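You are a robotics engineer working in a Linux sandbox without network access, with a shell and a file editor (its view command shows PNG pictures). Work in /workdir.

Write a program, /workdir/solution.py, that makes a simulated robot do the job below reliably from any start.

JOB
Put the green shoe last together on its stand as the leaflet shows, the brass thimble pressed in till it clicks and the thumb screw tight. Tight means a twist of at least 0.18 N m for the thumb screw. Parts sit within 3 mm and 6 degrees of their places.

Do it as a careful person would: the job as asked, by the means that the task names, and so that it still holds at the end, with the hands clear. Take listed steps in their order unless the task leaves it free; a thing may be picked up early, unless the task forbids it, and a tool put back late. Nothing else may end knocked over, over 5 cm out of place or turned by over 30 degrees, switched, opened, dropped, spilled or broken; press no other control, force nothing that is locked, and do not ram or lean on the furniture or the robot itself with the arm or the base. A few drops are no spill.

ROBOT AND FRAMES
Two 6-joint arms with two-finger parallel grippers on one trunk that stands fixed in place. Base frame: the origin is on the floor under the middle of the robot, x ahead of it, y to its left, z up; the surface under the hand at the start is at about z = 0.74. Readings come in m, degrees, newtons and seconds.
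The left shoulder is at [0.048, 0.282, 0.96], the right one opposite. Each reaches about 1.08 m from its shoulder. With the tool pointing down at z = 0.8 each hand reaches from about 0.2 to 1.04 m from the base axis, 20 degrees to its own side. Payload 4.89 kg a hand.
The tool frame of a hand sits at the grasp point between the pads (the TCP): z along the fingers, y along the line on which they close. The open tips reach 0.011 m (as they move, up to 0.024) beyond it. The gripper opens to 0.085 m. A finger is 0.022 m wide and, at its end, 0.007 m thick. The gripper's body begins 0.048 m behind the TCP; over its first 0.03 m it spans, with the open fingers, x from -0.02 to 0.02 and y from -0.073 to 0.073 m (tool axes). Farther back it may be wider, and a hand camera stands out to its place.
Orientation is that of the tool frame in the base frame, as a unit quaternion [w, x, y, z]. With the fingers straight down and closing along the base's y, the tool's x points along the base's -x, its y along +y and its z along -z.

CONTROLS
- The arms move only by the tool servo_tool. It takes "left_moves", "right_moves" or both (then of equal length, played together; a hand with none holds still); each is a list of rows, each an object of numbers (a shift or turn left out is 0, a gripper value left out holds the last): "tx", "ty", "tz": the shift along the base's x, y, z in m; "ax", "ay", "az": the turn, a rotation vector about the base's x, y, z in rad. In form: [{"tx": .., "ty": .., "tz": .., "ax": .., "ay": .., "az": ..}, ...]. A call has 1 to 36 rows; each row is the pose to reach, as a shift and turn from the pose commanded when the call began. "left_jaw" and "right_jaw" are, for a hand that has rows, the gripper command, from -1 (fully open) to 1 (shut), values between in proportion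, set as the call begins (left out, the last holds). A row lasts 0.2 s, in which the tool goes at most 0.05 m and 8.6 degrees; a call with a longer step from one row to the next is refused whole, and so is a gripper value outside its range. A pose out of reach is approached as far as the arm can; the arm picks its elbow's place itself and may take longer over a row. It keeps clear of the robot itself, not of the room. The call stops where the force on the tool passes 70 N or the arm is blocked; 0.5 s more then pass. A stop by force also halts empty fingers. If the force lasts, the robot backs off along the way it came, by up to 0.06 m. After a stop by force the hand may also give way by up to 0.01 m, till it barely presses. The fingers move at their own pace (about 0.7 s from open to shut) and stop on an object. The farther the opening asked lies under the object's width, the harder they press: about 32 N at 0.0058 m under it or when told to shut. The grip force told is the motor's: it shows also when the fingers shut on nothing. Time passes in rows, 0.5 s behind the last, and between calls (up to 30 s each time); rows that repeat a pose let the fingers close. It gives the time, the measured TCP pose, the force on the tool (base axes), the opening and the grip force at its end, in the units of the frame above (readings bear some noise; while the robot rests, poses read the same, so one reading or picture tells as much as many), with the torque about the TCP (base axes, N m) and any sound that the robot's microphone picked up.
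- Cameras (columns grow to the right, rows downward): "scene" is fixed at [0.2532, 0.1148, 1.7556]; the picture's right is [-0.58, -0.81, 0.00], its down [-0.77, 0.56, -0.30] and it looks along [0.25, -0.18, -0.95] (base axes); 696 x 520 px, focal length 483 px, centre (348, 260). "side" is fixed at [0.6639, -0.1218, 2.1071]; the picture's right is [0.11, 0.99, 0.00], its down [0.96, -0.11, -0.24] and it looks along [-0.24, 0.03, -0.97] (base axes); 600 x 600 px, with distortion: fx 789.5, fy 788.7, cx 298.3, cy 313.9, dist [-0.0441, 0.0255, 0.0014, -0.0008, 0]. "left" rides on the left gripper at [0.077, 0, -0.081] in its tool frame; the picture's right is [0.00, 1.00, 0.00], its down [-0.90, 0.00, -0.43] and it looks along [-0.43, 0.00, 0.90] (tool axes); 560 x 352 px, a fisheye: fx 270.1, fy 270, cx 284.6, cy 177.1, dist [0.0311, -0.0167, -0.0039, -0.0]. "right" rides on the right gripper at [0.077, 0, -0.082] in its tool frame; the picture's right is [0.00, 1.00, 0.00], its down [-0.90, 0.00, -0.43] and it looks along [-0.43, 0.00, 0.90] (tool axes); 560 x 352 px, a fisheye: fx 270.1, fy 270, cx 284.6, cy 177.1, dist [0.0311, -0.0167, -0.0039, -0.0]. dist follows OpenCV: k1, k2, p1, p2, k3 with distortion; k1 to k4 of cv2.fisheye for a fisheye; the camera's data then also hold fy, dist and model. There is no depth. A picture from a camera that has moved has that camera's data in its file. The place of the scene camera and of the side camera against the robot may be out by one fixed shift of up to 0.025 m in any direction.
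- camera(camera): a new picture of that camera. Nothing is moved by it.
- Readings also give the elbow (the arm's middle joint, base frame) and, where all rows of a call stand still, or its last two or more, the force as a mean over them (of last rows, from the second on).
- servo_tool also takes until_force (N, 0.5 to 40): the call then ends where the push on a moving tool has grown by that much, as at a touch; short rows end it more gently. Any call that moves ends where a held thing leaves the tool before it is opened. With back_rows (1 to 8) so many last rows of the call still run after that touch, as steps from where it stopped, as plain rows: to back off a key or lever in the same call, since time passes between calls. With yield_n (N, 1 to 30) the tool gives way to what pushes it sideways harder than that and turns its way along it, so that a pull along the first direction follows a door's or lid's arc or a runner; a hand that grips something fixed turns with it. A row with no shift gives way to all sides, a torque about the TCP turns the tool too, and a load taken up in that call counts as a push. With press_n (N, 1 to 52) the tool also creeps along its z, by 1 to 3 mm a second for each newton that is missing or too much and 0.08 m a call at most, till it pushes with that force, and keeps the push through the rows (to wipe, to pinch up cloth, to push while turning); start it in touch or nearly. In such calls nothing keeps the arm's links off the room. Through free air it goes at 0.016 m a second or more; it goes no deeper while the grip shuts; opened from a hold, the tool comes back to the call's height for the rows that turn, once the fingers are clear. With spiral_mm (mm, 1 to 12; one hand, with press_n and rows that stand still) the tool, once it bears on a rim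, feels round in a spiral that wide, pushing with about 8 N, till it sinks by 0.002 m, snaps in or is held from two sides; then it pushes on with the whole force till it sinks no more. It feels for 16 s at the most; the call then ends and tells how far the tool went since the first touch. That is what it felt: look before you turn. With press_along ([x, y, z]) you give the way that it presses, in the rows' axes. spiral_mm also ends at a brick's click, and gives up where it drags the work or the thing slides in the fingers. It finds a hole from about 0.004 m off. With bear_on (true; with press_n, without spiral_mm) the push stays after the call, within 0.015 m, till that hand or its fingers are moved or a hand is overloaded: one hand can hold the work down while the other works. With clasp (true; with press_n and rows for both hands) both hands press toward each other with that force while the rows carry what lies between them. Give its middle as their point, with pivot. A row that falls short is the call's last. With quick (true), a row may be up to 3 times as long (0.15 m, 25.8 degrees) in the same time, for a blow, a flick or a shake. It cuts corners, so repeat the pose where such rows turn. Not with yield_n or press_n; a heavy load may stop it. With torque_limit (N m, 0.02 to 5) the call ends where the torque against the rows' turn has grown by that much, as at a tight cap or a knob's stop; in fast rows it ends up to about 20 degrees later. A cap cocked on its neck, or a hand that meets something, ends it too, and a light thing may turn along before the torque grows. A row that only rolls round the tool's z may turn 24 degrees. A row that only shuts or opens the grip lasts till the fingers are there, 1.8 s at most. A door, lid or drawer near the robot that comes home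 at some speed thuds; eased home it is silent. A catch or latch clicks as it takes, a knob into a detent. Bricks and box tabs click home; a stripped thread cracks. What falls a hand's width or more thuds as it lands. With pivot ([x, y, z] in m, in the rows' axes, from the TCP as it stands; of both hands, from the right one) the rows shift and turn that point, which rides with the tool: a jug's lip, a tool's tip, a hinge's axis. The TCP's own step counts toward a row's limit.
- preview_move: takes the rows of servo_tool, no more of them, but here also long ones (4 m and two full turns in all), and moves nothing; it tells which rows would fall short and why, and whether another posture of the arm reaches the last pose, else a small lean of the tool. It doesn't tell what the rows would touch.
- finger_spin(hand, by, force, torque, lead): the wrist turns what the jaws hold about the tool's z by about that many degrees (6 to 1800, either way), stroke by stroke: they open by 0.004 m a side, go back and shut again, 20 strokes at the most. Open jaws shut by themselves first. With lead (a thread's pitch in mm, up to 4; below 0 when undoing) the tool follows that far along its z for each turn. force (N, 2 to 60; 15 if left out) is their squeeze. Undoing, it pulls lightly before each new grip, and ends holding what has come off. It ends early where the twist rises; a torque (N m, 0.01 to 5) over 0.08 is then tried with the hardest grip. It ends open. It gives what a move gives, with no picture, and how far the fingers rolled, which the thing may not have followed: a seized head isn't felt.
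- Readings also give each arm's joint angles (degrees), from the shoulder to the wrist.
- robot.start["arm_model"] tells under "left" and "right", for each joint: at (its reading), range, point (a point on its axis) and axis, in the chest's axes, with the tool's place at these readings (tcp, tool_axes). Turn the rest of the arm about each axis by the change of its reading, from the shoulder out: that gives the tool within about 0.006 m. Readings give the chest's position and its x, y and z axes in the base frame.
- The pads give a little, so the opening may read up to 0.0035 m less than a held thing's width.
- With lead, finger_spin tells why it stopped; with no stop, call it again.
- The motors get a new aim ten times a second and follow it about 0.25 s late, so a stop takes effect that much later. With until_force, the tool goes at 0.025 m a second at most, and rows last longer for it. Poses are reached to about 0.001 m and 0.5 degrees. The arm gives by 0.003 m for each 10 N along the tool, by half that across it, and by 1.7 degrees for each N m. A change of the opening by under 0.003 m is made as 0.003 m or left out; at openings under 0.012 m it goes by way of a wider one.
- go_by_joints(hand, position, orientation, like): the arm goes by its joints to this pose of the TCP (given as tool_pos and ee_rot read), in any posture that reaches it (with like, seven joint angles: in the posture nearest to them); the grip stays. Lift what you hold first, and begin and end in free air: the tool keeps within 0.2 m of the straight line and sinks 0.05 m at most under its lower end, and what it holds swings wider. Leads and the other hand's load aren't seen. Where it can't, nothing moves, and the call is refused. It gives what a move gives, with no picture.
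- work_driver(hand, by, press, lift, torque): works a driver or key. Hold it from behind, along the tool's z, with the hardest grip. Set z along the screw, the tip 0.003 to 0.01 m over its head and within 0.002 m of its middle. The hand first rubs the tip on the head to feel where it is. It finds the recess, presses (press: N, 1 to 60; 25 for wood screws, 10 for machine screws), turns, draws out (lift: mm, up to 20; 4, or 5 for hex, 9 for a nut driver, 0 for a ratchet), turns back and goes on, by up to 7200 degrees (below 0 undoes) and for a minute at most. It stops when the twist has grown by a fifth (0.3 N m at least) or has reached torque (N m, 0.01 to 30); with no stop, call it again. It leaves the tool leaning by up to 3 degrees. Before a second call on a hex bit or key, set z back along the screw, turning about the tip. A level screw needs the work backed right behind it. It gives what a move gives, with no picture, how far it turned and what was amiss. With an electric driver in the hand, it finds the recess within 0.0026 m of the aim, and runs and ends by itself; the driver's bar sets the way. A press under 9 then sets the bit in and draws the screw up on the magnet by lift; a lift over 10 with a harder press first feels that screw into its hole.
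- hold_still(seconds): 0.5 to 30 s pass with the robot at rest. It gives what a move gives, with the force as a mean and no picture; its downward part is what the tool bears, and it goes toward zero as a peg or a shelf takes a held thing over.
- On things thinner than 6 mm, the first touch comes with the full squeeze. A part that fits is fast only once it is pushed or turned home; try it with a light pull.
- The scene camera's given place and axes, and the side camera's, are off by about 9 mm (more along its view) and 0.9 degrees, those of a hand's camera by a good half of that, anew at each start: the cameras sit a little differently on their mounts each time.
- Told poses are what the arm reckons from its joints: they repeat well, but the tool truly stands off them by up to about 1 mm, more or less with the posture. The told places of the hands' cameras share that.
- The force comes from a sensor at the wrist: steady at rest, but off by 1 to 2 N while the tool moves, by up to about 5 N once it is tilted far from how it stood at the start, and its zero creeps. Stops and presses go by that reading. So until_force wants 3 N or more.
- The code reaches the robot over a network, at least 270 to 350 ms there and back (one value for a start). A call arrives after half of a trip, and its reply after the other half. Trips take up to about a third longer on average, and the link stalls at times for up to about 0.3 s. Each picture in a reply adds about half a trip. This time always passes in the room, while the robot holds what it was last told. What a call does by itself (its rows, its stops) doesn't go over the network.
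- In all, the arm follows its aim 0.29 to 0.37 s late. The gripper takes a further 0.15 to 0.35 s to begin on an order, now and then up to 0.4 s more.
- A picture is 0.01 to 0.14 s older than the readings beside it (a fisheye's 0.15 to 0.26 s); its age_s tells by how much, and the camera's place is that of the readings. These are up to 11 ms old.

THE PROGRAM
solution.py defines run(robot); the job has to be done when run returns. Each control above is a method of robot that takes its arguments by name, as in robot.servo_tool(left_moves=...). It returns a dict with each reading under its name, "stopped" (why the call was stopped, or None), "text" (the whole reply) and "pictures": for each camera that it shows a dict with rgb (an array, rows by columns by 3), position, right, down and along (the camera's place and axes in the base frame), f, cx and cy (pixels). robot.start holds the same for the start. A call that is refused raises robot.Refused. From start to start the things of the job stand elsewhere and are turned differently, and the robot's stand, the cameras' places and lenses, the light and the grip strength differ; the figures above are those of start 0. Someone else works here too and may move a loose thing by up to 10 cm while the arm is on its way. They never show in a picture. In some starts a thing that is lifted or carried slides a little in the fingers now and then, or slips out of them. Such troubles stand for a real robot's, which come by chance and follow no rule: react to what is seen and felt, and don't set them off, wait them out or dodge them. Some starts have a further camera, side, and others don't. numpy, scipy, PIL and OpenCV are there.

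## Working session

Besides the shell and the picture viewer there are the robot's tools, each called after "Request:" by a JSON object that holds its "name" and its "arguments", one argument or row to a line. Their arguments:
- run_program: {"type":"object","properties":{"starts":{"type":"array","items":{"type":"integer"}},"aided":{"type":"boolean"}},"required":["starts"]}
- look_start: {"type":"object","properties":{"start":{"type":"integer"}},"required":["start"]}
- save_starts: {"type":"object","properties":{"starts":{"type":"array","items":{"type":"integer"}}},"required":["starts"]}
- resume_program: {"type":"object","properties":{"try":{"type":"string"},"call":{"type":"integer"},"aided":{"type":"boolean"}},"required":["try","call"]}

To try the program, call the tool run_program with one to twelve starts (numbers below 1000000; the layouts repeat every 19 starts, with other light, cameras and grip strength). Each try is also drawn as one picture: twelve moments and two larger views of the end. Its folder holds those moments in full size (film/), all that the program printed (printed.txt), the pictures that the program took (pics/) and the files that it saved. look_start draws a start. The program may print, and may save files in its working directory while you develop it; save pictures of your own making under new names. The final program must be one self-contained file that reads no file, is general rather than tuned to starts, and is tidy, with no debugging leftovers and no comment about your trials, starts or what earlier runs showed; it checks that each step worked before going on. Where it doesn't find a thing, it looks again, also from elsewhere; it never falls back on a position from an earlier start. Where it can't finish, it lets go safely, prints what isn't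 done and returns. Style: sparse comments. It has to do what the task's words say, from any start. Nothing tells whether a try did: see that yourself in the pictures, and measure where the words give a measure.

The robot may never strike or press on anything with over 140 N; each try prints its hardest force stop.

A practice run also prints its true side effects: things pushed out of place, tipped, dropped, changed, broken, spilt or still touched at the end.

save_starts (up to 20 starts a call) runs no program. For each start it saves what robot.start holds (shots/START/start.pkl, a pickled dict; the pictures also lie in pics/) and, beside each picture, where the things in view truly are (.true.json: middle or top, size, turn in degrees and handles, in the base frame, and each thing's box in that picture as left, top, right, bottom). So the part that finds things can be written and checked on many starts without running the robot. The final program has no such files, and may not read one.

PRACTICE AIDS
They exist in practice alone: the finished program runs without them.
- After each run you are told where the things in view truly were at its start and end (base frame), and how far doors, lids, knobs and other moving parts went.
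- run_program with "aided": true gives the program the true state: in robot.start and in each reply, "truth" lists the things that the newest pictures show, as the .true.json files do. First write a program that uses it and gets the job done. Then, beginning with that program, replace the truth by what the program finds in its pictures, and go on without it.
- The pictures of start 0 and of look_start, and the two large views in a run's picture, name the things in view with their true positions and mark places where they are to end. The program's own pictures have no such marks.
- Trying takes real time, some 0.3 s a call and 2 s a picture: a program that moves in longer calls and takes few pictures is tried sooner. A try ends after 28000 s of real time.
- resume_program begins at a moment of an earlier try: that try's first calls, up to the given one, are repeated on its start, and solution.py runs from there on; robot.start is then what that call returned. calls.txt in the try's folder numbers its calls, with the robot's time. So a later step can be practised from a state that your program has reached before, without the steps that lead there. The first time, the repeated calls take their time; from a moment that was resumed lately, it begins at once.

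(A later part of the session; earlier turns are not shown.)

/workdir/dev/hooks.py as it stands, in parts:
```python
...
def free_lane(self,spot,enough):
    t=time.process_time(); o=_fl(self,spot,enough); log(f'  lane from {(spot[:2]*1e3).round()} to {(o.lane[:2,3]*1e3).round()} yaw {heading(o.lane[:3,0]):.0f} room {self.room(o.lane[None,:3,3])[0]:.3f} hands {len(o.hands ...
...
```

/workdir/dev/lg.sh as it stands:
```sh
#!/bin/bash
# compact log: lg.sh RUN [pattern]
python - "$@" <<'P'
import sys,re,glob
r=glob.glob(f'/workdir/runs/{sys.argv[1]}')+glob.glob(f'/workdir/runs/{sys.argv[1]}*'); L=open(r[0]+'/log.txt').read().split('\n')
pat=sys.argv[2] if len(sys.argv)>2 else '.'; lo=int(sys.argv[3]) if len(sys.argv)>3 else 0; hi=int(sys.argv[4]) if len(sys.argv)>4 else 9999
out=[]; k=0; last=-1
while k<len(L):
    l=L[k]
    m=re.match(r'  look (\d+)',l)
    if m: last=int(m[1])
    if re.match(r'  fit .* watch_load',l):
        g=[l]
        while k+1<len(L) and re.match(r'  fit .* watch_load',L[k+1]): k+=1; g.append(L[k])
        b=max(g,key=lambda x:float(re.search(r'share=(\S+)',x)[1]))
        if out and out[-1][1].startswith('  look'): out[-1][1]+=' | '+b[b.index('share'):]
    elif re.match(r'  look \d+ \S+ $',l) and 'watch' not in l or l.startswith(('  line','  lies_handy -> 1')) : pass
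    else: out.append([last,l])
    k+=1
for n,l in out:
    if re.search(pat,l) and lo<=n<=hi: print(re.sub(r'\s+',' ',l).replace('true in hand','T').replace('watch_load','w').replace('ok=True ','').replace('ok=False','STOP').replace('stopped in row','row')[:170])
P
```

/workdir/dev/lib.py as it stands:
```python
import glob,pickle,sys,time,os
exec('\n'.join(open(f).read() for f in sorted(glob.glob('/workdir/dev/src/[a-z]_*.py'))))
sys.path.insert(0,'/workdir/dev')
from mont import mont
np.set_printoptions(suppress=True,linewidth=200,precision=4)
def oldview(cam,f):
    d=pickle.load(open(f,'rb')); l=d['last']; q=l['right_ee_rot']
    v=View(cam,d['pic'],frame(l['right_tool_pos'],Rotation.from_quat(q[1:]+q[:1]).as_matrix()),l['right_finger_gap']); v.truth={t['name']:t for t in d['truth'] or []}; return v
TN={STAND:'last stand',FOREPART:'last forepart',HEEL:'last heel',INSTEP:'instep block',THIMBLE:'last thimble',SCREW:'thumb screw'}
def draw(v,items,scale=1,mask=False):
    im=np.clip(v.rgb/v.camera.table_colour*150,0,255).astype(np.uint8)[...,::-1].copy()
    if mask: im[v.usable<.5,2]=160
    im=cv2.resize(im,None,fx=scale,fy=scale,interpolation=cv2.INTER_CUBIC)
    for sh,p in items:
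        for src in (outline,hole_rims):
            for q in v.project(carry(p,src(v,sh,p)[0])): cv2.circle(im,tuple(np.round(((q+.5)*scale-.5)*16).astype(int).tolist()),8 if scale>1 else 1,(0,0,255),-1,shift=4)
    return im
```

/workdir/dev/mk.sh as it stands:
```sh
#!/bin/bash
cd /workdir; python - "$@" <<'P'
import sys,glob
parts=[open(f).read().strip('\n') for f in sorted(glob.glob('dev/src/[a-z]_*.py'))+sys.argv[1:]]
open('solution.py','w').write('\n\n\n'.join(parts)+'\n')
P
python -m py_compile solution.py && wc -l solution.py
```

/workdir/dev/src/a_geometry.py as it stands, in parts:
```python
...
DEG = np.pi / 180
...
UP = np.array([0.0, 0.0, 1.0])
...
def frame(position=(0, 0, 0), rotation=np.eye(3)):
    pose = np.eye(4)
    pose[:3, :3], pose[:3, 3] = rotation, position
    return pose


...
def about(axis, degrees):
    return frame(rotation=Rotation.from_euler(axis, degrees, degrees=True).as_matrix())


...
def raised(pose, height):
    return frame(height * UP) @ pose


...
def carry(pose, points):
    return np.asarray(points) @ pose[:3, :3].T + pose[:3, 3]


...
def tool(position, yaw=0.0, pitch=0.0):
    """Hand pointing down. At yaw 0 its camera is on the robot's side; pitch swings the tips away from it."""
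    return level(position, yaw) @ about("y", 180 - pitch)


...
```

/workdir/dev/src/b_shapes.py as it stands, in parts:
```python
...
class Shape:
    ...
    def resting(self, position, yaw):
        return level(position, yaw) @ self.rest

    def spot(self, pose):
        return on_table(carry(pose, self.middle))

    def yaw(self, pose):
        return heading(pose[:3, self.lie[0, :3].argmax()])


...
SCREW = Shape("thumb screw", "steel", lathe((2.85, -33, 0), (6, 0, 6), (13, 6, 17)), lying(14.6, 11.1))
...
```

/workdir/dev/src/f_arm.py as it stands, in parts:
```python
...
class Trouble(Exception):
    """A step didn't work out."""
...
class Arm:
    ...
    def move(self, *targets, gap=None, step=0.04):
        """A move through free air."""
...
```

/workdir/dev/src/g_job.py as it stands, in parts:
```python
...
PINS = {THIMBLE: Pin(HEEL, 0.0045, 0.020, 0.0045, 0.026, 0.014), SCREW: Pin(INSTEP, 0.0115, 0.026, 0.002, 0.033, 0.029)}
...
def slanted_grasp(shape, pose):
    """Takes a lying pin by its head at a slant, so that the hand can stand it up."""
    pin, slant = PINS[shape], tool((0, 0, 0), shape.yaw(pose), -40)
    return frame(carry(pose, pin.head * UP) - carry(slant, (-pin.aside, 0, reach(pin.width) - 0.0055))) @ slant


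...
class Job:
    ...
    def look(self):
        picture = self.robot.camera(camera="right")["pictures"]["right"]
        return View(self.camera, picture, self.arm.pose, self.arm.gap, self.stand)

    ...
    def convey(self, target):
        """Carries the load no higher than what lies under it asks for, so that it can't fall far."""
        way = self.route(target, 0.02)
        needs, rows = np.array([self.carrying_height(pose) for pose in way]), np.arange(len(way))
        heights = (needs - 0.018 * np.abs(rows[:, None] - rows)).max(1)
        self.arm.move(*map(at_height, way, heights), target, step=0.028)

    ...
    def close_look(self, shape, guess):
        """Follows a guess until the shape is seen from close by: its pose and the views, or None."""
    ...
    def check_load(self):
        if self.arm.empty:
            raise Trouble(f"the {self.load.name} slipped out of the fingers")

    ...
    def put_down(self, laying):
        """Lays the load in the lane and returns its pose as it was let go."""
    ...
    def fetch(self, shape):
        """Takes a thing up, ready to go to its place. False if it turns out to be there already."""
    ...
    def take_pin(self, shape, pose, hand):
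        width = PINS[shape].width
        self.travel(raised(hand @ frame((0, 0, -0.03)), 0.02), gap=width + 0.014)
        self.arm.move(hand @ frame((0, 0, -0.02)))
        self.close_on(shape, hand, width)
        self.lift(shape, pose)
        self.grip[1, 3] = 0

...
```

```bash
cd /workdir; for s in 133 140; do echo == $s; dev/lg.sh 048_start$s 'Trouble|FAKE|set_pin|head_height|press_th|identify|put_down' | cut -c1-175 | head -34; done
```

```text
== 133
>>> Trouble: the hand was stopped: row 6 (right hand): the held thing left the tool; the commanded pose is now the measured one
 identify instep block sure=1.00 middle [346.2 188.3 755.3] tilt 0 views [44, 45, 46, 47, 48] TRUE [0.344, 0.188, 0.753] tilt 0
 408s convey<put_down [] STOP off=[-34.6 58.3 -0.3] z=0.7850 F=[0.0, -0.1, 0.4] gap=0.0 row 14 (right hand): the held thing left the tool; the commanded pose is now the m
>>> Trouble: the hand was stopped: row 14 (right hand): the held thing left the tool; the commanded pose is now the measured one
 identify thimble sure=0.96 middle [ 351.7 -150.5 750.7] tilt 81 views [72, 73, 74, 75, 76] TRUE [0.35, -0.151, 0.749] tilt 82
 516s put_down<lay_out [4] STOP off=[-0. -0.6 2.2] z=0.7705 F=[0.0, -0.6, -0.2] gap=0.0207 
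 FAKE swing thimble -12
 561s set_pin<press_thimble [4] STOP off=[-0.1 0.2 12.7] z=0.8623 F=[0.7, -0.6, 0.0] gap=0.0204 
 563s set_pin<press_thimble [8] off=[ 0.2 0.1 -0.3] z=0.8620 F=[2.3, -3.0, 7.8] gap=0.0204 
 572s set_pin<press_thimble [8] spiral STOP off=[-1.9 1.1 -6.1] z=0.8559 F=[1.0, -0.3, 0.4] gap=0.0204 the right tool went since the first touch: [-0.002, 0.0013, -0.006]
 584s head_height<g [4] STOP off=[-0.2 0.3 27.1] z=0.8746 F=[0.9, -0.2, 0.8] gap=0.0 
 head_height -> 0.0311
 587s press_thimble<work [12] off=[ 0.9 0.9 -0.3] z=0.8743 F=[-1.6, -1.2, 12.5] gap=0.0 
 590s press_thimble<work [20] off=[ 0.3 -0.2 -0.1] z=0.8742 F=[-1.6, -0.3, 20.7] gap=0.0 
 592s press_thimble<work [28] off=[ 0.6 0.5 -0.2] z=0.8740 F=[-2.5, -0.5, 26.7] gap=0.0 
 595s press_thimble<work [36] off=[ 0.4 0.4 -0.1] z=0.8739 F=[-1.5, -0.9, 34.8] gap=0.0 
 598s press_thimble<work [44] off=[ 0.1 0.4 -0.2] z=0.8737 F=[-0.8, 0.7, 43.3] gap=0.0 
>>> Trouble: the thimble didn't click
 651s head_height<g [4] STOP off=[ 0.5 0.5 27. ] z=0.8745 F=[0.3, -1.3, 0.6] gap=0.0 
 head_height -> 0.031
 654s press_thimble<work [12] off=[-0.1 0.6 -0.2] z=0.8743 F=[-0.5, -1.5, 12.1] gap=0.0 
 656s press_thimble<work [20] off=[ 0.3 0.1 -0.2] z=0.8741 F=[-1.6, -0.8, 20.5] gap=0.0 
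 659s press_thimble<work [28] off=[ 0.2 0.3 -0.2] z=0.8739 F=[-2.9, -0.2, 27.1] gap=0.0 
 662s press_thimble<work [36] off=[ 0.4 0.5 -0.1] z=0.8738 F=[-4.6, -1.1, 36.0] gap=0.0 
 664s press_thimble<work [44] off=[ 0.1 0.2 -0.2] z=0.8736 F=[-4.5, -1.2, 44.0] gap=0.0 
>>> Trouble: the thimble didn't click
 716s head_height<g [4] STOP off=[ 0.2 -0.1 27.2] z=0.8747 F=[0.0, -1.8, -0.2] gap=0.0 
 head_height -> 0.0312
 718s press_thimble<work [12] off=[-0.1 0.4 -0.3] z=0.8744 F=[-0.1, -1.8, 11.7] gap=0.0 
 721s press_thimble<work [20] off=[0.5 0.2 0. ] z=0.8744 F=[-1.3, -3.5, 18.5] gap=0.0 
 724s press_thimble<work [28] off=[ 0.7 0.1 -0.5] z=0.8739 F=[-2.8, -3.5, 27.9] gap=0.0 
 726s press_thimble<work [36] off=[ 0.3 0.3 -0.2] z=0.8737 F=[-2.2, -3.8, 35.2] gap=0.0 
 729s press_thimble<work [44] off=[0.9 0.4 0. ] z=0.8737 F=[-3.2, -4.5, 43.7] gap=0.0 
>>> Trouble: the thimble didn't click
== 140
 321s convey<put_down [] STOP off=[ 8.7 -45.4 12.1] z=0.7944 F=[0.7, -0.4, -0.3] gap=0.0 row 19 (right hand): the held thing left the tool; the commanded pose is now the 
>>> Trouble: the hand was stopped: row 19 (right hand): the held thing left the tool; the commanded pose is now the measured one
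 identify thimble sure=0.94 middle [370.6 67.3 751.5] tilt 83 views [58, 59, 60, 61, 62] TRUE [0.37, 0.066, 0.749] tilt 82
 443s put_down<lay_out [4] STOP off=[0.5 0.2 2.3] z=0.7649 F=[0.4, -0.3, 0.4] gap=0.0208 
 FAKE swing thimble 12
 492s set_pin<press_thimble [4] STOP off=[ 0.2 0.2 12.7] z=0.8562 F=[1.6, -1.7, 1.1] gap=0.0208 
 494s set_pin<press_thimble [8] off=[-0.2 0. -0.2] z=0.8560 F=[0.8, -1.9, 7.0] gap=0.0208 
 503s set_pin<press_thimble [8] spiral STOP off=[-1. -2.4 -5.3] z=0.8507 F=[1.6, -1.1, 2.2] gap=0.0205 the right tool went since the first touch: [-0.0011, -0.0025, -0.00
 516s head_height<g [4] STOP off=[-0.1 0.1 27. ] z=0.8749 F=[0.9, -0.6, 0.5] gap=0.0 
 head_height -> 0.031
 519s press_thimble<work [12] off=[ 2. 0. -2.4] z=0.8725 F=[4.0, 0.0, 11.3] gap=0.0 
 522s press_thimble<work [20] off=[ -2.4 0.1 -20.9] z=0.8516 F=[-3.5, -3.6, 19.8] gap=0.0 heard: snap 
 fit stand inspect<press_thimble share=1.00 change=[-0.2 0.1 -2.4 -0.1 0. -0. ] on stand=[-0.2 0.1 -2.4 -0.1 0. -0. ]
 fit forepart inspect<press_thimble share=0.80 change=[ 0.4 1.2 -0.5 -0.1 -0. -4. ] on stand=[ 1.1 -1.5 0.7 -0.1 -0. -3.1]
 fit heel inspect<press_thimble share=0.80 change=[-5. 0.7 0.4 0. -0. -1.2] on stand=[-4.7 -1.7 1.8 -0.4 -0.2 -2.5]
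 fit instep block inspect<press_thimble share=1.00 change=[-2.7 0.9 -0.2 0. -0. -0.4] on stand=[-2. -1.9 0.5 0. -0. -0.4]
 FAKE swing thumb screw -12
 605s set_pin<tighten_screw [4] STOP off=[-0.7 0.2 27.4] z=0.8786 F=[1.8, -1.2, 0.6] gap=0.0259 
 607s set_pin<tighten_screw [8] off=[ 1.4 0.2 -0.6] z=0.8780 F=[2.3, -2.1, 8.4] gap=0.0257 
 615s set_pin<tighten_screw [8] spiral STOP off=[ -5.5 -1.4 -30.8] z=0.8472 F=[1.1, -1.4, 1.4] gap=0.0251 the right tool went since the first touch: [-0.0055, -0.0013, -0
>>> Trouble: the thumb screw didn't find its hole
 identify thumb screw sure=0.70 middle [ 378.4 -161.2 751.1] tilt 77 views [84, 85, 86, 87, 88] TRUE [0.377, -0.162, 0.749] tilt 75
 FAKE swing thumb screw 20
>>> Trouble: the thumb screw isn't in its hole
 identify thumb screw sure=0.47 middle [620.1 23.4 749.1] tilt 75 views [100, 101, 102, 103, 104] TRUE [0.585, 0.041, 0.749] tilt 76
 identify thumb screw sure=0.57 middle [585.2 42. 751. ] tilt 78 views [105, 106, 107, 108, 109] TRUE [0.585, 0.041, 0.749] tilt 76
 908s put_down<lay_out [4] STOP off=[ 0.5 -0.1 2.3] z=0.7713 F=[1.9, -1.3, 0.4] gap=0.0267 
 959s put_down<lay_out [4] STOP off=[0.8 0.2 2.1] z=0.7671 F=[0.8, -0.3, 0.3] gap=0.0257 
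 1017s head_height<g [4] STOP off=[ 0.3 0.1 16.7] z=0.8646 F=[0.7, -1.0, 1.0] gap=0.0 
 head_height -> 0.0207
 1103s head_height<g [4] STOP off=[-0.1 -0. 13.9] z=0.8618 F=[1.0, -0.5, 0.7] gap=0.0 
 head_height -> 0.0179
 1188s head_height<g [4] STOP off=[-0.3 -0.2 11. ] z=0.8589 F=[1.1, -0.6, 0.9] gap=0.0 
 head_height -> 0.015
```

```bash
cd /workdir; dev/lg.sh 048_start136 'Trouble|FAKE|set_pin|head_height|press_th|identify|put_down' | cut -c1-175 | head -60
```

```text
 328s put_down<lay_out [4] STOP off=[0.1 0.7 2.3] z=0.7675 F=[0.3, 0.3, 0.9] gap=0.0359 
 FAKE swing thimble -12
 370s set_pin<press_thimble [4] STOP off=[ 0.4 -0.8 12.4] z=0.8611 F=[0.2, 0.5, 1.7] gap=0.0203 
 372s set_pin<press_thimble [8] off=[-0.2 0.1 -0.1] z=0.8610 F=[-0.5, -0.6, 7.5] gap=0.0203 
 379s set_pin<press_thimble [8] spiral STOP off=[ 2.1 -2. -6.2] z=0.8548 F=[-0.2, 0.3, 1.7] gap=0.0203 the right tool went since the first touch: [0.002, -0.0023, -0.0063
>>> Trouble: the thimble didn't find its hole
 388s put_down<free_hand [4] STOP off=[-0.4 0.7 18.1] z=0.7825 F=[0.8, -0.2, 2.7] gap=0.0208 
 identify thimble sure=0.91 middle [ 396.6 -355.8 749.5] tilt 81 views [59, 60, 61, 62, 63] TRUE [0.397, -0.355, 0.749] tilt 82
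 506s put_down<lay_out [4] STOP off=[ 0. -0.1 1.9] z=0.7666 F=[0.3, -0.1, 0.9] gap=0.0208 
 FAKE swing thimble -20
 551s set_pin<press_thimble [4] STOP off=[ 0.4 0. 12.3] z=0.8631 F=[0.2, 0.0, 1.9] gap=0.0208 
 554s set_pin<press_thimble [8] off=[ 0. 0.1 -0.1] z=0.8630 F=[-0.6, -0.3, 7.7] gap=0.0208 
 571s set_pin<press_thimble [8] spiral off=[-4.2 -3. -2.2] z=0.8608 F=[4.3, -0.6, 8.4] gap=0.0203 the right tool went since the first touch: [-0.0039, -0.0029, -0.0021] 
>>> Trouble: the thimble didn't find its hole
 identify thimble sure=0.99 middle [ 541.2 -403.3 749.4] tilt 81 views [76, 77, 78, 79, 80] TRUE [0.542, -0.403, 0.749] tilt 82
 715s head_height<g [4] STOP off=[0.5 0.4 4.9] z=0.8516 F=[0.1, -0.4, 0.7] gap=0.0 
 head_height -> 0.0089
 718s press_thimble<work [12] off=[-0.1 -0.2 -0.3] z=0.8513 F=[-0.6, -0.1, 11.5] gap=0.0 
 720s press_thimble<work [20] off=[ 0.1 0. -0.8] z=0.8505 F=[-1.6, -0.3, 18.0] gap=0.0 heard: snap 
 fit stand inspect<press_thimble share=1.00 change=[ 0.1 -0.2 -2.5 0. 0. 0. ] on stand=[ 0.1 -0.2 -2.5 0. 0. 0. ]
 fit forepart inspect<press_thimble share=0.82 change=[ 0.1 -0.2 0.2 -0. 0. -0.1] on stand=[ 0.5 1.6 0.7 0.1 -0.2 1.8]
 fit heel inspect<press_thimble share=0.87 change=[-0.4 -0.1 0.2 0. 0.2 -0.7] on stand=[ 5.9 1.7 0.8 -0.6 -0.2 2.8]
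 fit instep block inspect<press_thimble share=1.00 change=[ 0.1 0. -0.1 0. 0. 0. ] on stand=[ 1.3 1.7 0.1 0. -0. 0.8]
 813s put_down<lay_out [4] STOP off=[-0.3 -0.1 2. ] z=0.7696 F=[0.8, 0.5, 1.3] gap=0.0273 
 FAKE swing thumb screw 12
 858s set_pin<tighten_screw [4] STOP off=[ 0.4 -0.7 24.5] z=0.8695 F=[-0.5, -0.1, 1.7] gap=0.0252 
 860s set_pin<tighten_screw [8] off=[-0.1 0.5 -0.2] z=0.8693 F=[1.0, 0.4, 7.2] gap=0.0252 
 868s set_pin<tighten_screw [8] spiral STOP off=[ 6.9 -0.3 -27.3] z=0.8420 F=[0.4, -0.3, 3.5] gap=0.0252 the right tool went since the first touch: [0.0068, -0.0003, -0.0
>>> Trouble: the thumb screw didn't find its hole
 877s put_down<free_hand [4] STOP off=[ 0.3 0.2 16.2] z=0.7868 F=[0.4, -0.5, 1.1] gap=0.0252 
 identify thumb screw sure=0.69 middle [ 449.7 -345.7 750. ] tilt 75 views [103, 104, 105, 106, 107] TRUE [0.451, -0.346, 0.749] tilt 75
 FAKE swing thumb screw 20
 1009s set_pin<tighten_screw [4] STOP off=[0.6 0.3 2.6] z=0.8456 F=[-0.5, -0.8, 1.4] gap=0.0252 
 1024s head_height<g [4] STOP off=[ 0.3 -0.2 18.1] z=0.8648 F=[1.1, 0.0, 2.0] gap=0.0 
 head_height -> 0.0221
>>> Trouble: the fingers missed the thumb screw
>>> Trouble: the thumb screw isn't in its hole
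 identify thumb screw sure=0.21 middle [ 715.1 -127.9 797.1] tilt 129 views [127, 128, 129, 130, 131] TRUE [0.725, -0.317, 0.749] tilt 76
>>> Trouble: the thumb screw wasn't found
>>> Trouble: the thumb screw wasn't found
 identify thumb screw sure=0.27 middle [ 723.1 -120.1 784.5] tilt 74 views [179, 180, 181, 182, 183] TRUE [0.725, -0.317, 0.749] tilt 76
>>> Trouble: the thumb screw wasn't found
>>> Trouble: the hand can't reach its aim
 identify thumb screw sure=0.21 middle [ 704. -127. 800.1] tilt 108 views [221, 222, 223, 224, 225] TRUE [0.725, -0.317, 0.749] tilt 76
>>> Trouble: the thumb screw wasn't found
 identify thumb screw sure=0.29 middle [555. 267.3 765. ] tilt 180 views [254, 255, 256, 257, 258] TRUE [0.725, -0.317, 0.749] tilt 76
 identify thumb screw sure=0.42 middle [554.3 282.6 749.1] tilt 75 views [259, 260, 261, 262, 263] TRUE [0.725, -0.317, 0.749] tilt 76
 identify thumb screw sure=0.43 middle [548.5 180.8 749.1] tilt 75 views [264, 265, 266, 267, 268] TRUE [0.725, -0.317, 0.749] tilt 76
>>> Trouble: something is in the way to the thumb screw
 identify thumb screw sure=0.16 middle [ 707.6 -127.1 798. ] tilt 112 views [280, 281, 282, 283, 284] TRUE [0.725, -0.317, 0.749] tilt 76
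>>> Trouble: the thumb screw wasn't found
 identify thumb screw sure=0.16 middle [506.5 135. 836.3] tilt 99 views [308, 309, 310, 311, 312] TRUE [0.725, -0.317, 0.749] tilt 76
>>> Trouble: the thumb screw wasn't found
 identify thumb screw sure=0.23 middle [ 708.5 -123.8 796.1] tilt 130 views [327, 328, 329, 330, 331] TRUE [0.725, -0.317, 0.749] tilt 76
>>> Trouble: the thumb screw wasn't found
>>> Trouble: the thumb screw wasn't found
 identify thumb screw sure=0.21 middle [ 704.1 -117.1 801.9] tilt 132 views [374, 375, 376, 377, 378] TRUE [0.725, -0.317, 0.749] tilt 76
>>> Trouble: the thumb screw wasn't found
```

```bash
cd /workdir/dev; cat > r14.py <<'P'
_set_pin=Job.set_pin; _DONE=set()
def set_pin(self,shape):
    if shape in _DONE: 
        if shape is SCREW: raise SystemExit
        return _set_pin(self,shape)
    _DONE.add(shape)
    rng=np.random.default_rng(int(self.stand[0,3]*1e5)+len(self.placed)); pin=PINS[shape]
    self.fetch(shape)
    for k in range(5):
        laid=self.put_down(self.free_lane(np.array([0.42,-0.3,0.74]),0.08))
        found=self.close_look(shape,shape.resting(shape.spot(laid),shape.yaw(laid)))
        if not found: raise Trouble('lost')
        pose=found[0]; nominal=slanted_grasp(shape,pose); c=frame(carry(inv(nominal),carry(pose,pin.head*UP)))
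        a,d=(rng.uniform(-22,12),rng.uniform(-0.003,0.0)) if k else (0,0)
        hand=nominal@c@about('y',a)@inv(c)@frame((0,0,d))
        self.take_pin(shape,pose,hand); true=self.grip; self.grip=inv(nominal)@pose; self.grip[1,3]=0
        seat=self.seat(shape)
        slant = tool((0, 0, 0), 0, -np.arctan2(self.grip[0, 2], -self.grip[2, 2]) / DEG)
        entry = frame(seat[:3, 3] + pin.length * UP - carry(slant, self.grip[:3, 3])) @ slant
        self.convey(raised(entry,0.02))
        for dx,dz in ((0,0.012),(-0.02,0.012),(-0.035,0.008)):
            self.arm.move(frame((dx,0,dz))@entry); self.check_load(); v=self.look()
            pickle.dump((shape.name,v.n,dx,self.grip,true,a,d),open('pins.pkl','ab'))
        self.grip=true
    self.put_down(self.free_lane(np.array([0.42,-0.3,0.74]),0.08)); raise Trouble('cycle done')
Job.set_pin=set_pin
_run=run
def run(robot):
    with suppress(SystemExit): _run(robot)
P
cd ..; dev/mk.sh dev/hooks.py dev/r14.py; cat dev/show.py | head -30; sed -n 90,120p dev/hooks.py
```

```text
1750 solution.py
from lib import *
SH={s.name:s for s in TN}
def view(r,n,cam=None):
    d=pickle.load(open(f'{r}/v{n:03d}.pkl','rb'))
    if cam is None: cam=Camera(); cam.mount=d['mount']; cam.table_colour=d['colour']
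    v=View(cam,d['pic'],d['hand'],d['gap'],d['stand']); v.d=d; v.n=n; v.truth={t['name']:t for t in d['truth'] or []}; return v
def fits(r):
    o=[]
    if not os.path.exists(f'{r}/fits.pkl'): return o
    f=open(f'{r}/fits.pkl','rb')
    while True:
        try: o.append(pickle.load(f))
        except EOFError: return o
def rundir(a): return glob.glob(f'/workdir/runs/{a}*')[0]
if __name__=='__main__':
    r=rundir(sys.argv[1]); F=fits(r); ims=[]; args=[a for a in sys.argv[2:] if a[0]!='-']; z='-z' in sys.argv
    for n in map(int,args):
        v=view(r,n); it=[(SH[f[0]],f[3]) for f in F if n in f[1]] if '-n' not in sys.argv else []
        if (v.camera.table_colour==1).all(): v.camera.table_colour=np.float32([150]*3)
        im=draw(v,it,2 if z else 1,'-m' in sys.argv)
        if z: im=im[100:660,280:840].copy()
        cv2.putText(im,f"{n} {v.d['who'][:30]}",(5,15),0,0.5,(0,255,255),1); ims.append(im)
    mont(ims,min(3,len(ims)),'/workdir/view/a.png')
    def __init__(s,r): s.r=r
    def __getattr__(s,n): return getattr(s.r,n)
    def finger_spin(s,**k):
        l=s.r.finger_spin(**k); log(f"  {l['clock']:.0f}s spin",l['right_tool_pos'],*_notes(l)); return l
_run=run
def run(robot): _run(_Robot(robot))
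def restore(robot, run, n):
    job=Job(_Robot(robot)); _J[0]=job; import glob; run=glob.glob(f'/workdir/runs/{run}*')[0]; L=lambda k: pickle.load(open(f'{run}/v{k:03d}.pkl','rb')); d=L(n); SH={s.name:s for s in TN}
    job.camera.mount=d['mount']; job.camera.table_colour=d['colour']; job.stand=d['stand']; job.placed={SH[s]:p for s,p in d['placed'].items()}
    job.load=SH.get(d['load']); job.grip=d['grip']
    job.overview=[View(job.camera,e['pic'],e['hand'],e['gap'],job.stand) for e in map(L,d['overview'])]; job.front,job.wall=table_edges(job.overview); job.leaflet=leaflet_map(job.overview,job.stand)
    V=[View(job.camera,e['pic'],e['hand'],e['gap'],None) for e in map(L,range(13))]; job.first_surveys={1:V[:7],0:V[7:]}; return job
def go(job,until=lambda job: False,most=5,first=1):
    class Done(Exception): pass
    sl=job.steps_left
    def steps():
        if until(job): raise Done
        return sl()
    job.steps_left=steps
    for troubles in range(first,first+most):
        try: job.work(troubles); break
        except Done: break
        except (Trouble, job.robot.Refused) as t: print(f"Trouble: {t}")
```

Request:
{"name": "run_program", "arguments": {
  "starts": [130,135,136,139,141,123],
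  "aided": true
}}

```text
start 130: the program crashed; ended at 0 s after 0 calls; force stops 0; side effects: none; picture: runs/049_start130/film.png
truly, at the start (base frame, m): last stand middle [0.45, -0.103, 0.757], turned -176.0 degrees; last forepart middle [0.465, -0.474, 0.762], turned -138.0 degrees; last heel middle [0.306, -0.01, 0.77], turned -62.0 degrees; instep block middle [0.578, 0.009, 0.753], turned 61.0 degrees; last thimble middle [0.412, 0.064, 0.749], turned 117.0 degrees; thumb screw middle [0.557, -0.155, 0.749], turned -168.0 degrees; toe cap middle [0.532, 0.18, 0.757], turned -90.0 degrees; leaflet middle [0.734, -0.19, 0.873], turned -90.0 degrees; side panel middle [0.457, 0.136, 0.757], turned -90.0 degrees; side panel middle [0.457, 0.224, 0.757], turned 90.0 degrees; overlay board middle [0.445, 0.18, 0.748], turned -90.0 degrees; eyestay middle [0.4, 0.18, 0.757], turned 0.0 degrees; leaflet middle [0.734, 0.42, 0.873], turned -90.0 degrees; eyestay middle [0.35, 0.18, 0.757], turned 0.0 degrees; parts block middle [0.33, -0.19, 0.761], turned -90.0 degrees
truly, at the end (base frame, m): last stand middle [0.45, -0.103, 0.757], turned -176.0 degrees; last forepart middle [0.465, -0.474, 0.762], turned -138.0 degrees; last heel middle [0.306, -0.01, 0.77], turned -62.0 degrees; instep block middle [0.578, 0.009, 0.753], turned 61.0 degrees; last thimble middle [0.412, 0.064, 0.749], turned 117.0 degrees; thumb screw middle [0.557, -0.155, 0.749], turned -168.0 degrees; toe cap middle [0.532, 0.18, 0.757], turned -90.0 degrees; leaflet middle [0.734, -0.19, 0.873], turned -90.0 degrees; side panel middle [0.457, 0.136, 0.757], turned -90.0 degrees; side panel middle [0.457, 0.224, 0.757], turned 90.0 degrees; overlay board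 middle [0.445, 0.18, 0.748], turned -90.0 degrees; eyestay middle [0.4, 0.18, 0.757], turned 0.0 degrees; leaflet middle [0.734, 0.42, 0.873], turned -90.0 degrees; eyestay middle [0.35, 0.18, 0.757], turned 0.0 degrees; parts block middle [0.33, -0.19, 0.761], turned -90.0 degrees
Traceback (most recent call last):
  File "solution.py", line 1750, in run
    with suppress(SystemExit): _run(robot)
                               ~~~~^^^^^^^
  File "solution.py", line 1702, in run
    def run(robot): _run(_Robot(robot))
                    ~~~~^^^^^^^^^^^^^^^
  File "solution.py", line 1702, in run
    def run(robot): _run(_Robot(robot))
                    ~~~~^^^^^^^^^^^^^^^
  File "solution.py", line 1702, in run
    def run(robot): _run(_Robot(robot))
                    ~~~~^^^^^^^^^^^^^^^
RecursionError: maximum recursion depth exceeded

start 135: the program crashed; ended at 0 s after 0 calls; force stops 0; side effects: none; picture: runs/049_start135/film.png
truly, at the start (base frame, m): last stand middle [0.469, -0.046, 0.757], turned -177.0 degrees; last forepart middle [0.403, -0.276, 0.762], turned -101.0 degrees; last heel middle [0.31, 0.095, 0.77], turned -112.0 degrees; instep block middle [0.486, 0.153, 0.753], turned -18.0 degrees; last thimble middle [0.239, -0.019, 0.749], turned 157.0 degrees; thumb screw middle [0.294, -0.182, 0.749], turned -98.0 degrees; side panel middle [0.457, 0.286, 0.757], turned -90.0 degrees; toe cap middle [0.532, 0.33, 0.757], turned -90.0 degrees; overlay board middle [0.445, 0.33, 0.748], turned -90.0 degrees; eyestay middle [0.4, 0.33, 0.757], turned 0.0 degrees; side panel middle [0.457, 0.374, 0.757], turned 90.0 degrees; leaflet middle [0.734, -0.04, 0.873], turned -90.0 degrees; eyestay middle [0.35, 0.33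, 0.757], turned 0.0 degrees; parts block middle [0.33, -0.04, 0.761], turned -90.0 degrees
truly, at the end (base frame, m): last stand middle [0.469, -0.046, 0.757], turned -177.0 degrees; last forepart middle [0.403, -0.276, 0.762], turned -101.0 degrees; last heel middle [0.31, 0.095, 0.77], turned -112.0 degrees; instep block middle [0.486, 0.153, 0.753], turned -18.0 degrees; last thimble middle [0.239, -0.019, 0.749], turned 157.0 degrees; thumb screw middle [0.294, -0.182, 0.749], turned -98.0 degrees; side panel middle [0.457, 0.286, 0.757], turned -90.0 degrees; toe cap middle [0.532, 0.33, 0.757], turned -90.0 degrees; overlay board middle [0.445, 0.33, 0.748], turned -90.0 degrees; eyestay middle [0.4, 0.33, 0.757], turned 0.0 degrees; side panel middle [0.457, 0.374, 0.757], turned 90.0 degrees; leaflet middle [0.734, -0.04, 0.873], turned -90.0 degrees; eyestay middle [0.35, 0.33, 0.757], turned 0.0 degrees; parts block middle [0.33, -0.04, 0.761], turned -90.0 degrees
Traceback (most recent call last):
  File "solution.py", line 1750, in run
    with suppress(SystemExit): _run(robot)
                               ~~~~^^^^^^^
  File "solution.py", line 1702, in run
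    def run(robot): _run(_Robot(robot))
                    ~~~~^^^^^^^^^^^^^^^
  File "solution.py", line 1702, in run
    def run(robot): _run(_Robot(robot))
                    ~~~~^^^^^^^^^^^^^^^
  File "solution.py", line 1702, in run
    def run(robot): _run(_Robot(robot))
                    ~~~~^^^^^^^^^^^^^^^
RecursionError: maximum recursion depth exceeded

start 136: the program crashed; ended at 0 s after 0 calls; force stops 0; side effects: none; picture: runs/049_start136/film.png
truly, at the start (base frame, m): last stand middle [0.565, -0.12, 0.757], turned -179.0 degrees; last forepart middle [0.633, -0.389, 0.762], turned 65.0 degrees; last heel middle [0.436, -0.007, 0.77], turned -32.0 degrees; instep block middle [0.666, 0.087, 0.753], turned -115.0 degrees; last thimble middle [0.475, -0.084, 0.749], turned -17.0 degrees; thumb screw middle [0.677, 0.006, 0.749], turned -18.0 degrees; side panel middle [0.557, 0.186, 0.757], turned -90.0 degrees; eyestay middle [0.5, 0.23, 0.757], turned 0.0 degrees; overlay board middle [0.545, 0.23, 0.748], turned -90.0 degrees; eyestay middle [0.45, 0.23, 0.757], turned 0.0 degrees; side panel middle [0.557, 0.274, 0.757], turned 90.0 degrees; toe cap middle [0.632, 0.23, 0.757], turned -90.0 degrees; leaflet middle [0.834, -0.14, 0.873], turned -90.0 degrees; clamp button middle [0.38, 0.41, 0.746], turned -90.0 degrees; parts block middle [0.43, -0.14, 0.761], turned -90.0 degrees; stitching pallet middle [0.54, 0.47, 0.752], turned -90.0 degrees
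truly, at the end (base frame, m): last stand middle [0.565, -0.12, 0.757], turned -179.0 degrees; last forepart middle [0.633, -0.389, 0.762], turned 65.0 degrees; last heel middle [0.436, -0.007, 0.77], turned -32.0 degrees; instep block middle [0.666, 0.087, 0.753], turned -115.0 degrees; last thimble middle [0.475, -0.084, 0.749], turned -17.0 degrees; thumb screw middle [0.677, 0.006, 0.749], turned -18.0 degrees; side panel middle [0.557, 0.186, 0.757], turned -90.0 degrees; eyestay middle [0.5, 0.23, 0.757], turned 0.0 degrees; overlay board middle [0.545, 0.23, 0.748], turned -90.0 degrees; eyestay middle [0.45, 0.23, 0.757], turned 0.0 degrees; side panel middle [0.557, 0.274, 0.757], turned 90.0 degrees; toe cap middle [0.632, 0.23, 0.757], turned -90.0 degrees; leaflet middle [0.834, -0.14, 0.873], turned -90.0 degrees; clamp button middle [0.38, 0.41, 0.746], turned -90.0 degrees; parts block middle [0.43, -0.14, 0.761], turned -90.0 degrees; stitching pallet middle [0.54, 0.47, 0.752], turned -90.0 degrees
Traceback (most recent call last):
  File "solution.py", line 1750, in run
    with suppress(SystemExit): _run(robot)
                               ~~~~^^^^^^^
  File "solution.py", line 1702, in run
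    def run(robot): _run(_Robot(robot))
                    ~~~~^^^^^^^^^^^^^^^
  File "solution.py", line 1702, in run
    def run(robot): _run(_Robot(robot))
                    ~~~~^^^^^^^^^^^^^^^
  File "solution.py", line 1702, in run
    def run(robot): _run(_Robot(robot))
                    ~~~~^^^^^^^^^^^^^^^
RecursionError: maximum recursion depth exceeded

start 139: the program crashed; ended at 0 s after 0 calls; force stops 0; side effects: none; picture: runs/049_start139/film.png
truly, at the start (base frame, m): last stand middle [0.542, -0.031, 0.757], turned 15.0 degrees; last forepart middle [0.42, -0.299, 0.762], turned -89.0 degrees; last heel middle [0.393, 0.17, 0.77], turned -104.0 degrees; instep block middle [0.694, 0.193, 0.753], turned 26.0 degrees; last thimble middle [0.394, -0.165, 0.749], turned 178.0 degrees; thumb screw middle [0.391, -0.198, 0.749], turned 101.0 degrees; leaflet middle [0.784, 0.57, 0.873], turned -90.0 degrees; toe cap middle [0.582, 0.33, 0.757], turned -90.0 degrees; side panel middle [0.507, 0.374, 0.757], turned 90.0 degrees; side panel middle [0.507, 0.286, 0.757], turned -90.0 degrees; leaflet middle [0.76, -0.145, 0.873], turned -94.0 degrees; overlay board middle [0.495, 0.33, 0.748], turned -90.0 degrees; eyestay middle [0.45, 0.33, 0.757], turned 0.0 degrees; stitching pallet middle [0.49, 0.57, 0.752], turned -90.0 degrees; eyestay middle [0.4, 0.33, 0.757], turned 0.0 degrees; parts block middle [0.371, -0.072, 0.761], turned -53.0 degrees
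truly, at the end (base frame, m): last stand middle [0.542, -0.031, 0.757], turned 15.0 degrees; last forepart middle [0.42, -0.299, 0.762], turned -89.0 degrees; last heel middle [0.393, 0.17, 0.77], turned -104.0 degrees; instep block middle [0.694, 0.193, 0.753], turned 26.0 degrees; last thimble middle [0.394, -0.165, 0.749], turned 178.0 degrees; thumb screw middle [0.391, -0.198, 0.749], turned 101.0 degrees; leaflet middle [0.784, 0.57, 0.873], turned -90.0 degrees; toe cap middle [0.582, 0.33, 0.757], turned -90.0 degrees; side panel middle [0.507, 0.374, 0.757], turned 90.0 degrees; side panel middle [0.507, 0.286, 0.757], turned -90.0 degrees; leaflet middle [0.76, -0.145, 0.873], turned -94.0 degrees; overlay board middle [0.495, 0.33, 0.748], turned -90.0 degrees; eyestay middle [0.45, 0.33, 0.757], turned 0.0 degrees; stitching pallet middle [0.49, 0.57, 0.752], turned -90.0 degrees; eyestay middle [0.4, 0.33, 0.757], turned 0.0 degrees; parts block middle [0.371, -0.072, 0.761], turned -53.0 degrees
Traceback (most recent call last):
  File "solution.py", line 1750, in run
    with suppress(SystemExit): _run(robot)
                               ~~~~^^^^^^^
  File "solution.py", line 1702, in run
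    def run(robot): _run(_Robot(robot))
                    ~~~~^^^^^^^^^^^^^^^
  File "solution.py", line 1702, in run
    def run(robot): _run(_Robot(robot))
                    ~~~~^^^^^^^^^^^^^^^
  File "solution.py", line 1702, in run
    def run(robot): _run(_Robot(robot))
                    ~~~~^^^^^^^^^^^^^^^
RecursionError: maximum recursion depth exceeded

start 141: the program crashed; ended at 0 s after 0 calls; force stops 0; side effects: none; picture: runs/049_start141/film.png
truly, at the start (base frame, m): last stand middle [0.542, -0.053, 0.757], turned 179.0 degrees; last forepart middle [0.457, -0.374, 0.762], turned -93.0 degrees; last heel middle [0.415, 0.102, 0.77], turned 157.0 degrees; instep block middle [0.542, 0.17, 0.753], turned 116.0 degrees; last thimble middle [0.513, -0.243, 0.749], turned -14.0 degrees; thumb screw middle [0.437, -0.021, 0.749], turned -43.0 degrees; side panel middle [0.507, 0.286, 0.757], turned -90.0 degrees; toe cap middle [0.582, 0.33, 0.757], turned -90.0 degrees; leaflet middle [0.753, -0.127, 0.873], turned -94.0 degrees; overlay board middle [0.495, 0.33, 0.748], turned -90.0 degrees; eyestay middle [0.45, 0.33, 0.757], turned 0.0 degrees; side panel middle [0.507, 0.374, 0.757], turned 90.0 degrees; parts block middle [0.38, -0.04, 0.761], turned -90.0 degrees; eyestay middle [0.4, 0.33, 0.757], turned 0.0 degrees
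truly, at the end (base frame, m): last stand middle [0.542, -0.053, 0.757], turned 179.0 degrees; last forepart middle [0.457, -0.374, 0.762], turned -93.0 degrees; last heel middle [0.415, 0.102, 0.77], turned 157.0 degrees; instep block middle [0.542, 0.17, 0.753], turned 116.0 degrees; last thimble middle [0.513, -0.243, 0.749], turned -14.0 degrees; thumb screw middle [0.437, -0.021, 0.749], turned -43.0 degrees; side panel middle [0.507, 0.286, 0.757], turned -90.0 degrees; toe cap middle [0.582, 0.33, 0.757], turned -90.0 degrees; leaflet middle [0.753, -0.127, 0.873], turned -94.0 degrees; overlay board middle [0.495, 0.33, 0.748], turned -90.0 degrees; eyestay middle [0.45, 0.33, 0.757], turned 0.0 degrees; side panel middle [0.507, 0.374, 0.757], turned 90.0 degrees; parts block middle [0.38, -0.04, 0.761], turned -90.0 degrees; eyestay middle [0.4, 0.33, 0.757], turned 0.0 degrees
Traceback (most recent call last):
  File "solution.py", line 1750, in run
    with suppress(SystemExit): _run(robot)
                               ~~~~^^^^^^^
  File "solution.py", line 1702, in run
    def run(robot): _run(_Robot(robot))
                    ~~~~^^^^^^^^^^^^^^^
  File "solution.py", line 1702, in run
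    def run(robot): _run(_Robot(robot))
                    ~~~~^^^^^^^^^^^^^^^
  File "solution.py", line 1702, in run
    def run(robot): _run(_Robot(robot))
                    ~~~~^^^^^^^^^^^^^^^
RecursionError: maximum recursion depth exceeded

start 123: the program crashed; ended at 0 s after 0 calls; force stops 0; side effects: none; picture: runs/049_start123/film.png
truly, at the start (base frame, m): last stand middle [0.566, -0.156, 0.757], turned 173.0 degrees; last forepart middle [0.442, -0.432, 0.762], turned 133.0 degrees; last heel middle [0.371, 0.068, 0.77], turned -58.0 degrees; instep block middle [0.528, 0.072, 0.753], turned -174.0 degrees; last thimble middle [0.411, -0.048, 0.749], turned -143.0 degrees; thumb screw middle [0.305, -0.026, 0.749], turned 178.0 degrees; toe cap middle [0.582, 0.23, 0.757], turned -90.0 degrees; side panel middle [0.507, 0.274, 0.757], turned 90.0 degrees; side panel middle [0.507, 0.186, 0.757], turned -90.0 degrees; leaflet middle [0.784, 0.47, 0.873], turned -90.0 degrees; overlay board middle [0.495, 0.23, 0.748], turned -90.0 degrees; eyestay middle [0.45, 0.23, 0.757], turned 0.0 degrees; eyestay middle [0.4, 0.23, 0.757], turned 0.0 degrees; parts block middle [0.38, -0.14, 0.761], turned -90.0 degrees; stitching pallet middle [0.49, 0.47, 0.752], turned -90.0 degrees; leaflet middle [0.778, -0.111, 0.873], turned -88.0 degrees
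truly, at the end (base frame, m): last stand middle [0.566, -0.156, 0.757], turned 173.0 degrees; last forepart middle [0.442, -0.432, 0.762], turned 133.0 degrees; last heel middle [0.371, 0.068, 0.77], turned -58.0 degrees; instep block middle [0.528, 0.072, 0.753], turned -174.0 degrees; last thimble middle [0.411, -0.048, 0.749], turned -143.0 degrees; thumb screw middle [0.305, -0.026, 0.749], turned 178.0 degrees; toe cap middle [0.582, 0.23, 0.757], turned -90.0 degrees; side panel middle [0.507, 0.274, 0.757], turned 90.0 degrees; side panel middle [0.507, 0.186, 0.757], turned -90.0 degrees; leaflet middle [0.784, 0.47, 0.873], turned -90.0 degrees; overlay board middle [0.495, 0.23, 0.748], turned -90.0 degrees; eyestay middle [0.45, 0.23, 0.757], turned 0.0 degrees; eyestay middle [0.4, 0.23, 0.757], turned 0.0 degrees; parts block middle [0.38, -0.14, 0.761], turned -90.0 degrees; stitching pallet middle [0.49, 0.47, 0.752], turned -90.0 degrees; leaflet middle [0.778, -0.111, 0.873], turned -88.0 degrees
Traceback (most recent call last):
  File "solution.py", line 1750, in run
    with suppress(SystemExit): _run(robot)
                               ~~~~^^^^^^^
  File "solution.py", line 1702, in run
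    def run(robot): _run(_Robot(robot))
                    ~~~~^^^^^^^^^^^^^^^
  File "solution.py", line 1702, in run
    def run(robot): _run(_Robot(robot))
                    ~~~~^^^^^^^^^^^^^^^
  File "solution.py", line 1702, in run
    def run(robot): _run(_Robot(robot))
                    ~~~~^^^^^^^^^^^^^^^
RecursionError: maximum recursion depth exceeded
```

```bash
cd /workdir; sed -i 's/^_run=run/_run14=run/; s/_run(robot)/_run14(robot)/' dev/r14.py; dev/mk.sh dev/hooks.py dev/r14.py; tail -4 solution.py
```

```text
1750 solution.py
Job.set_pin=set_pin
_run14=run
def run(robot):
    with suppress(SystemExit): _run14(robot)
```

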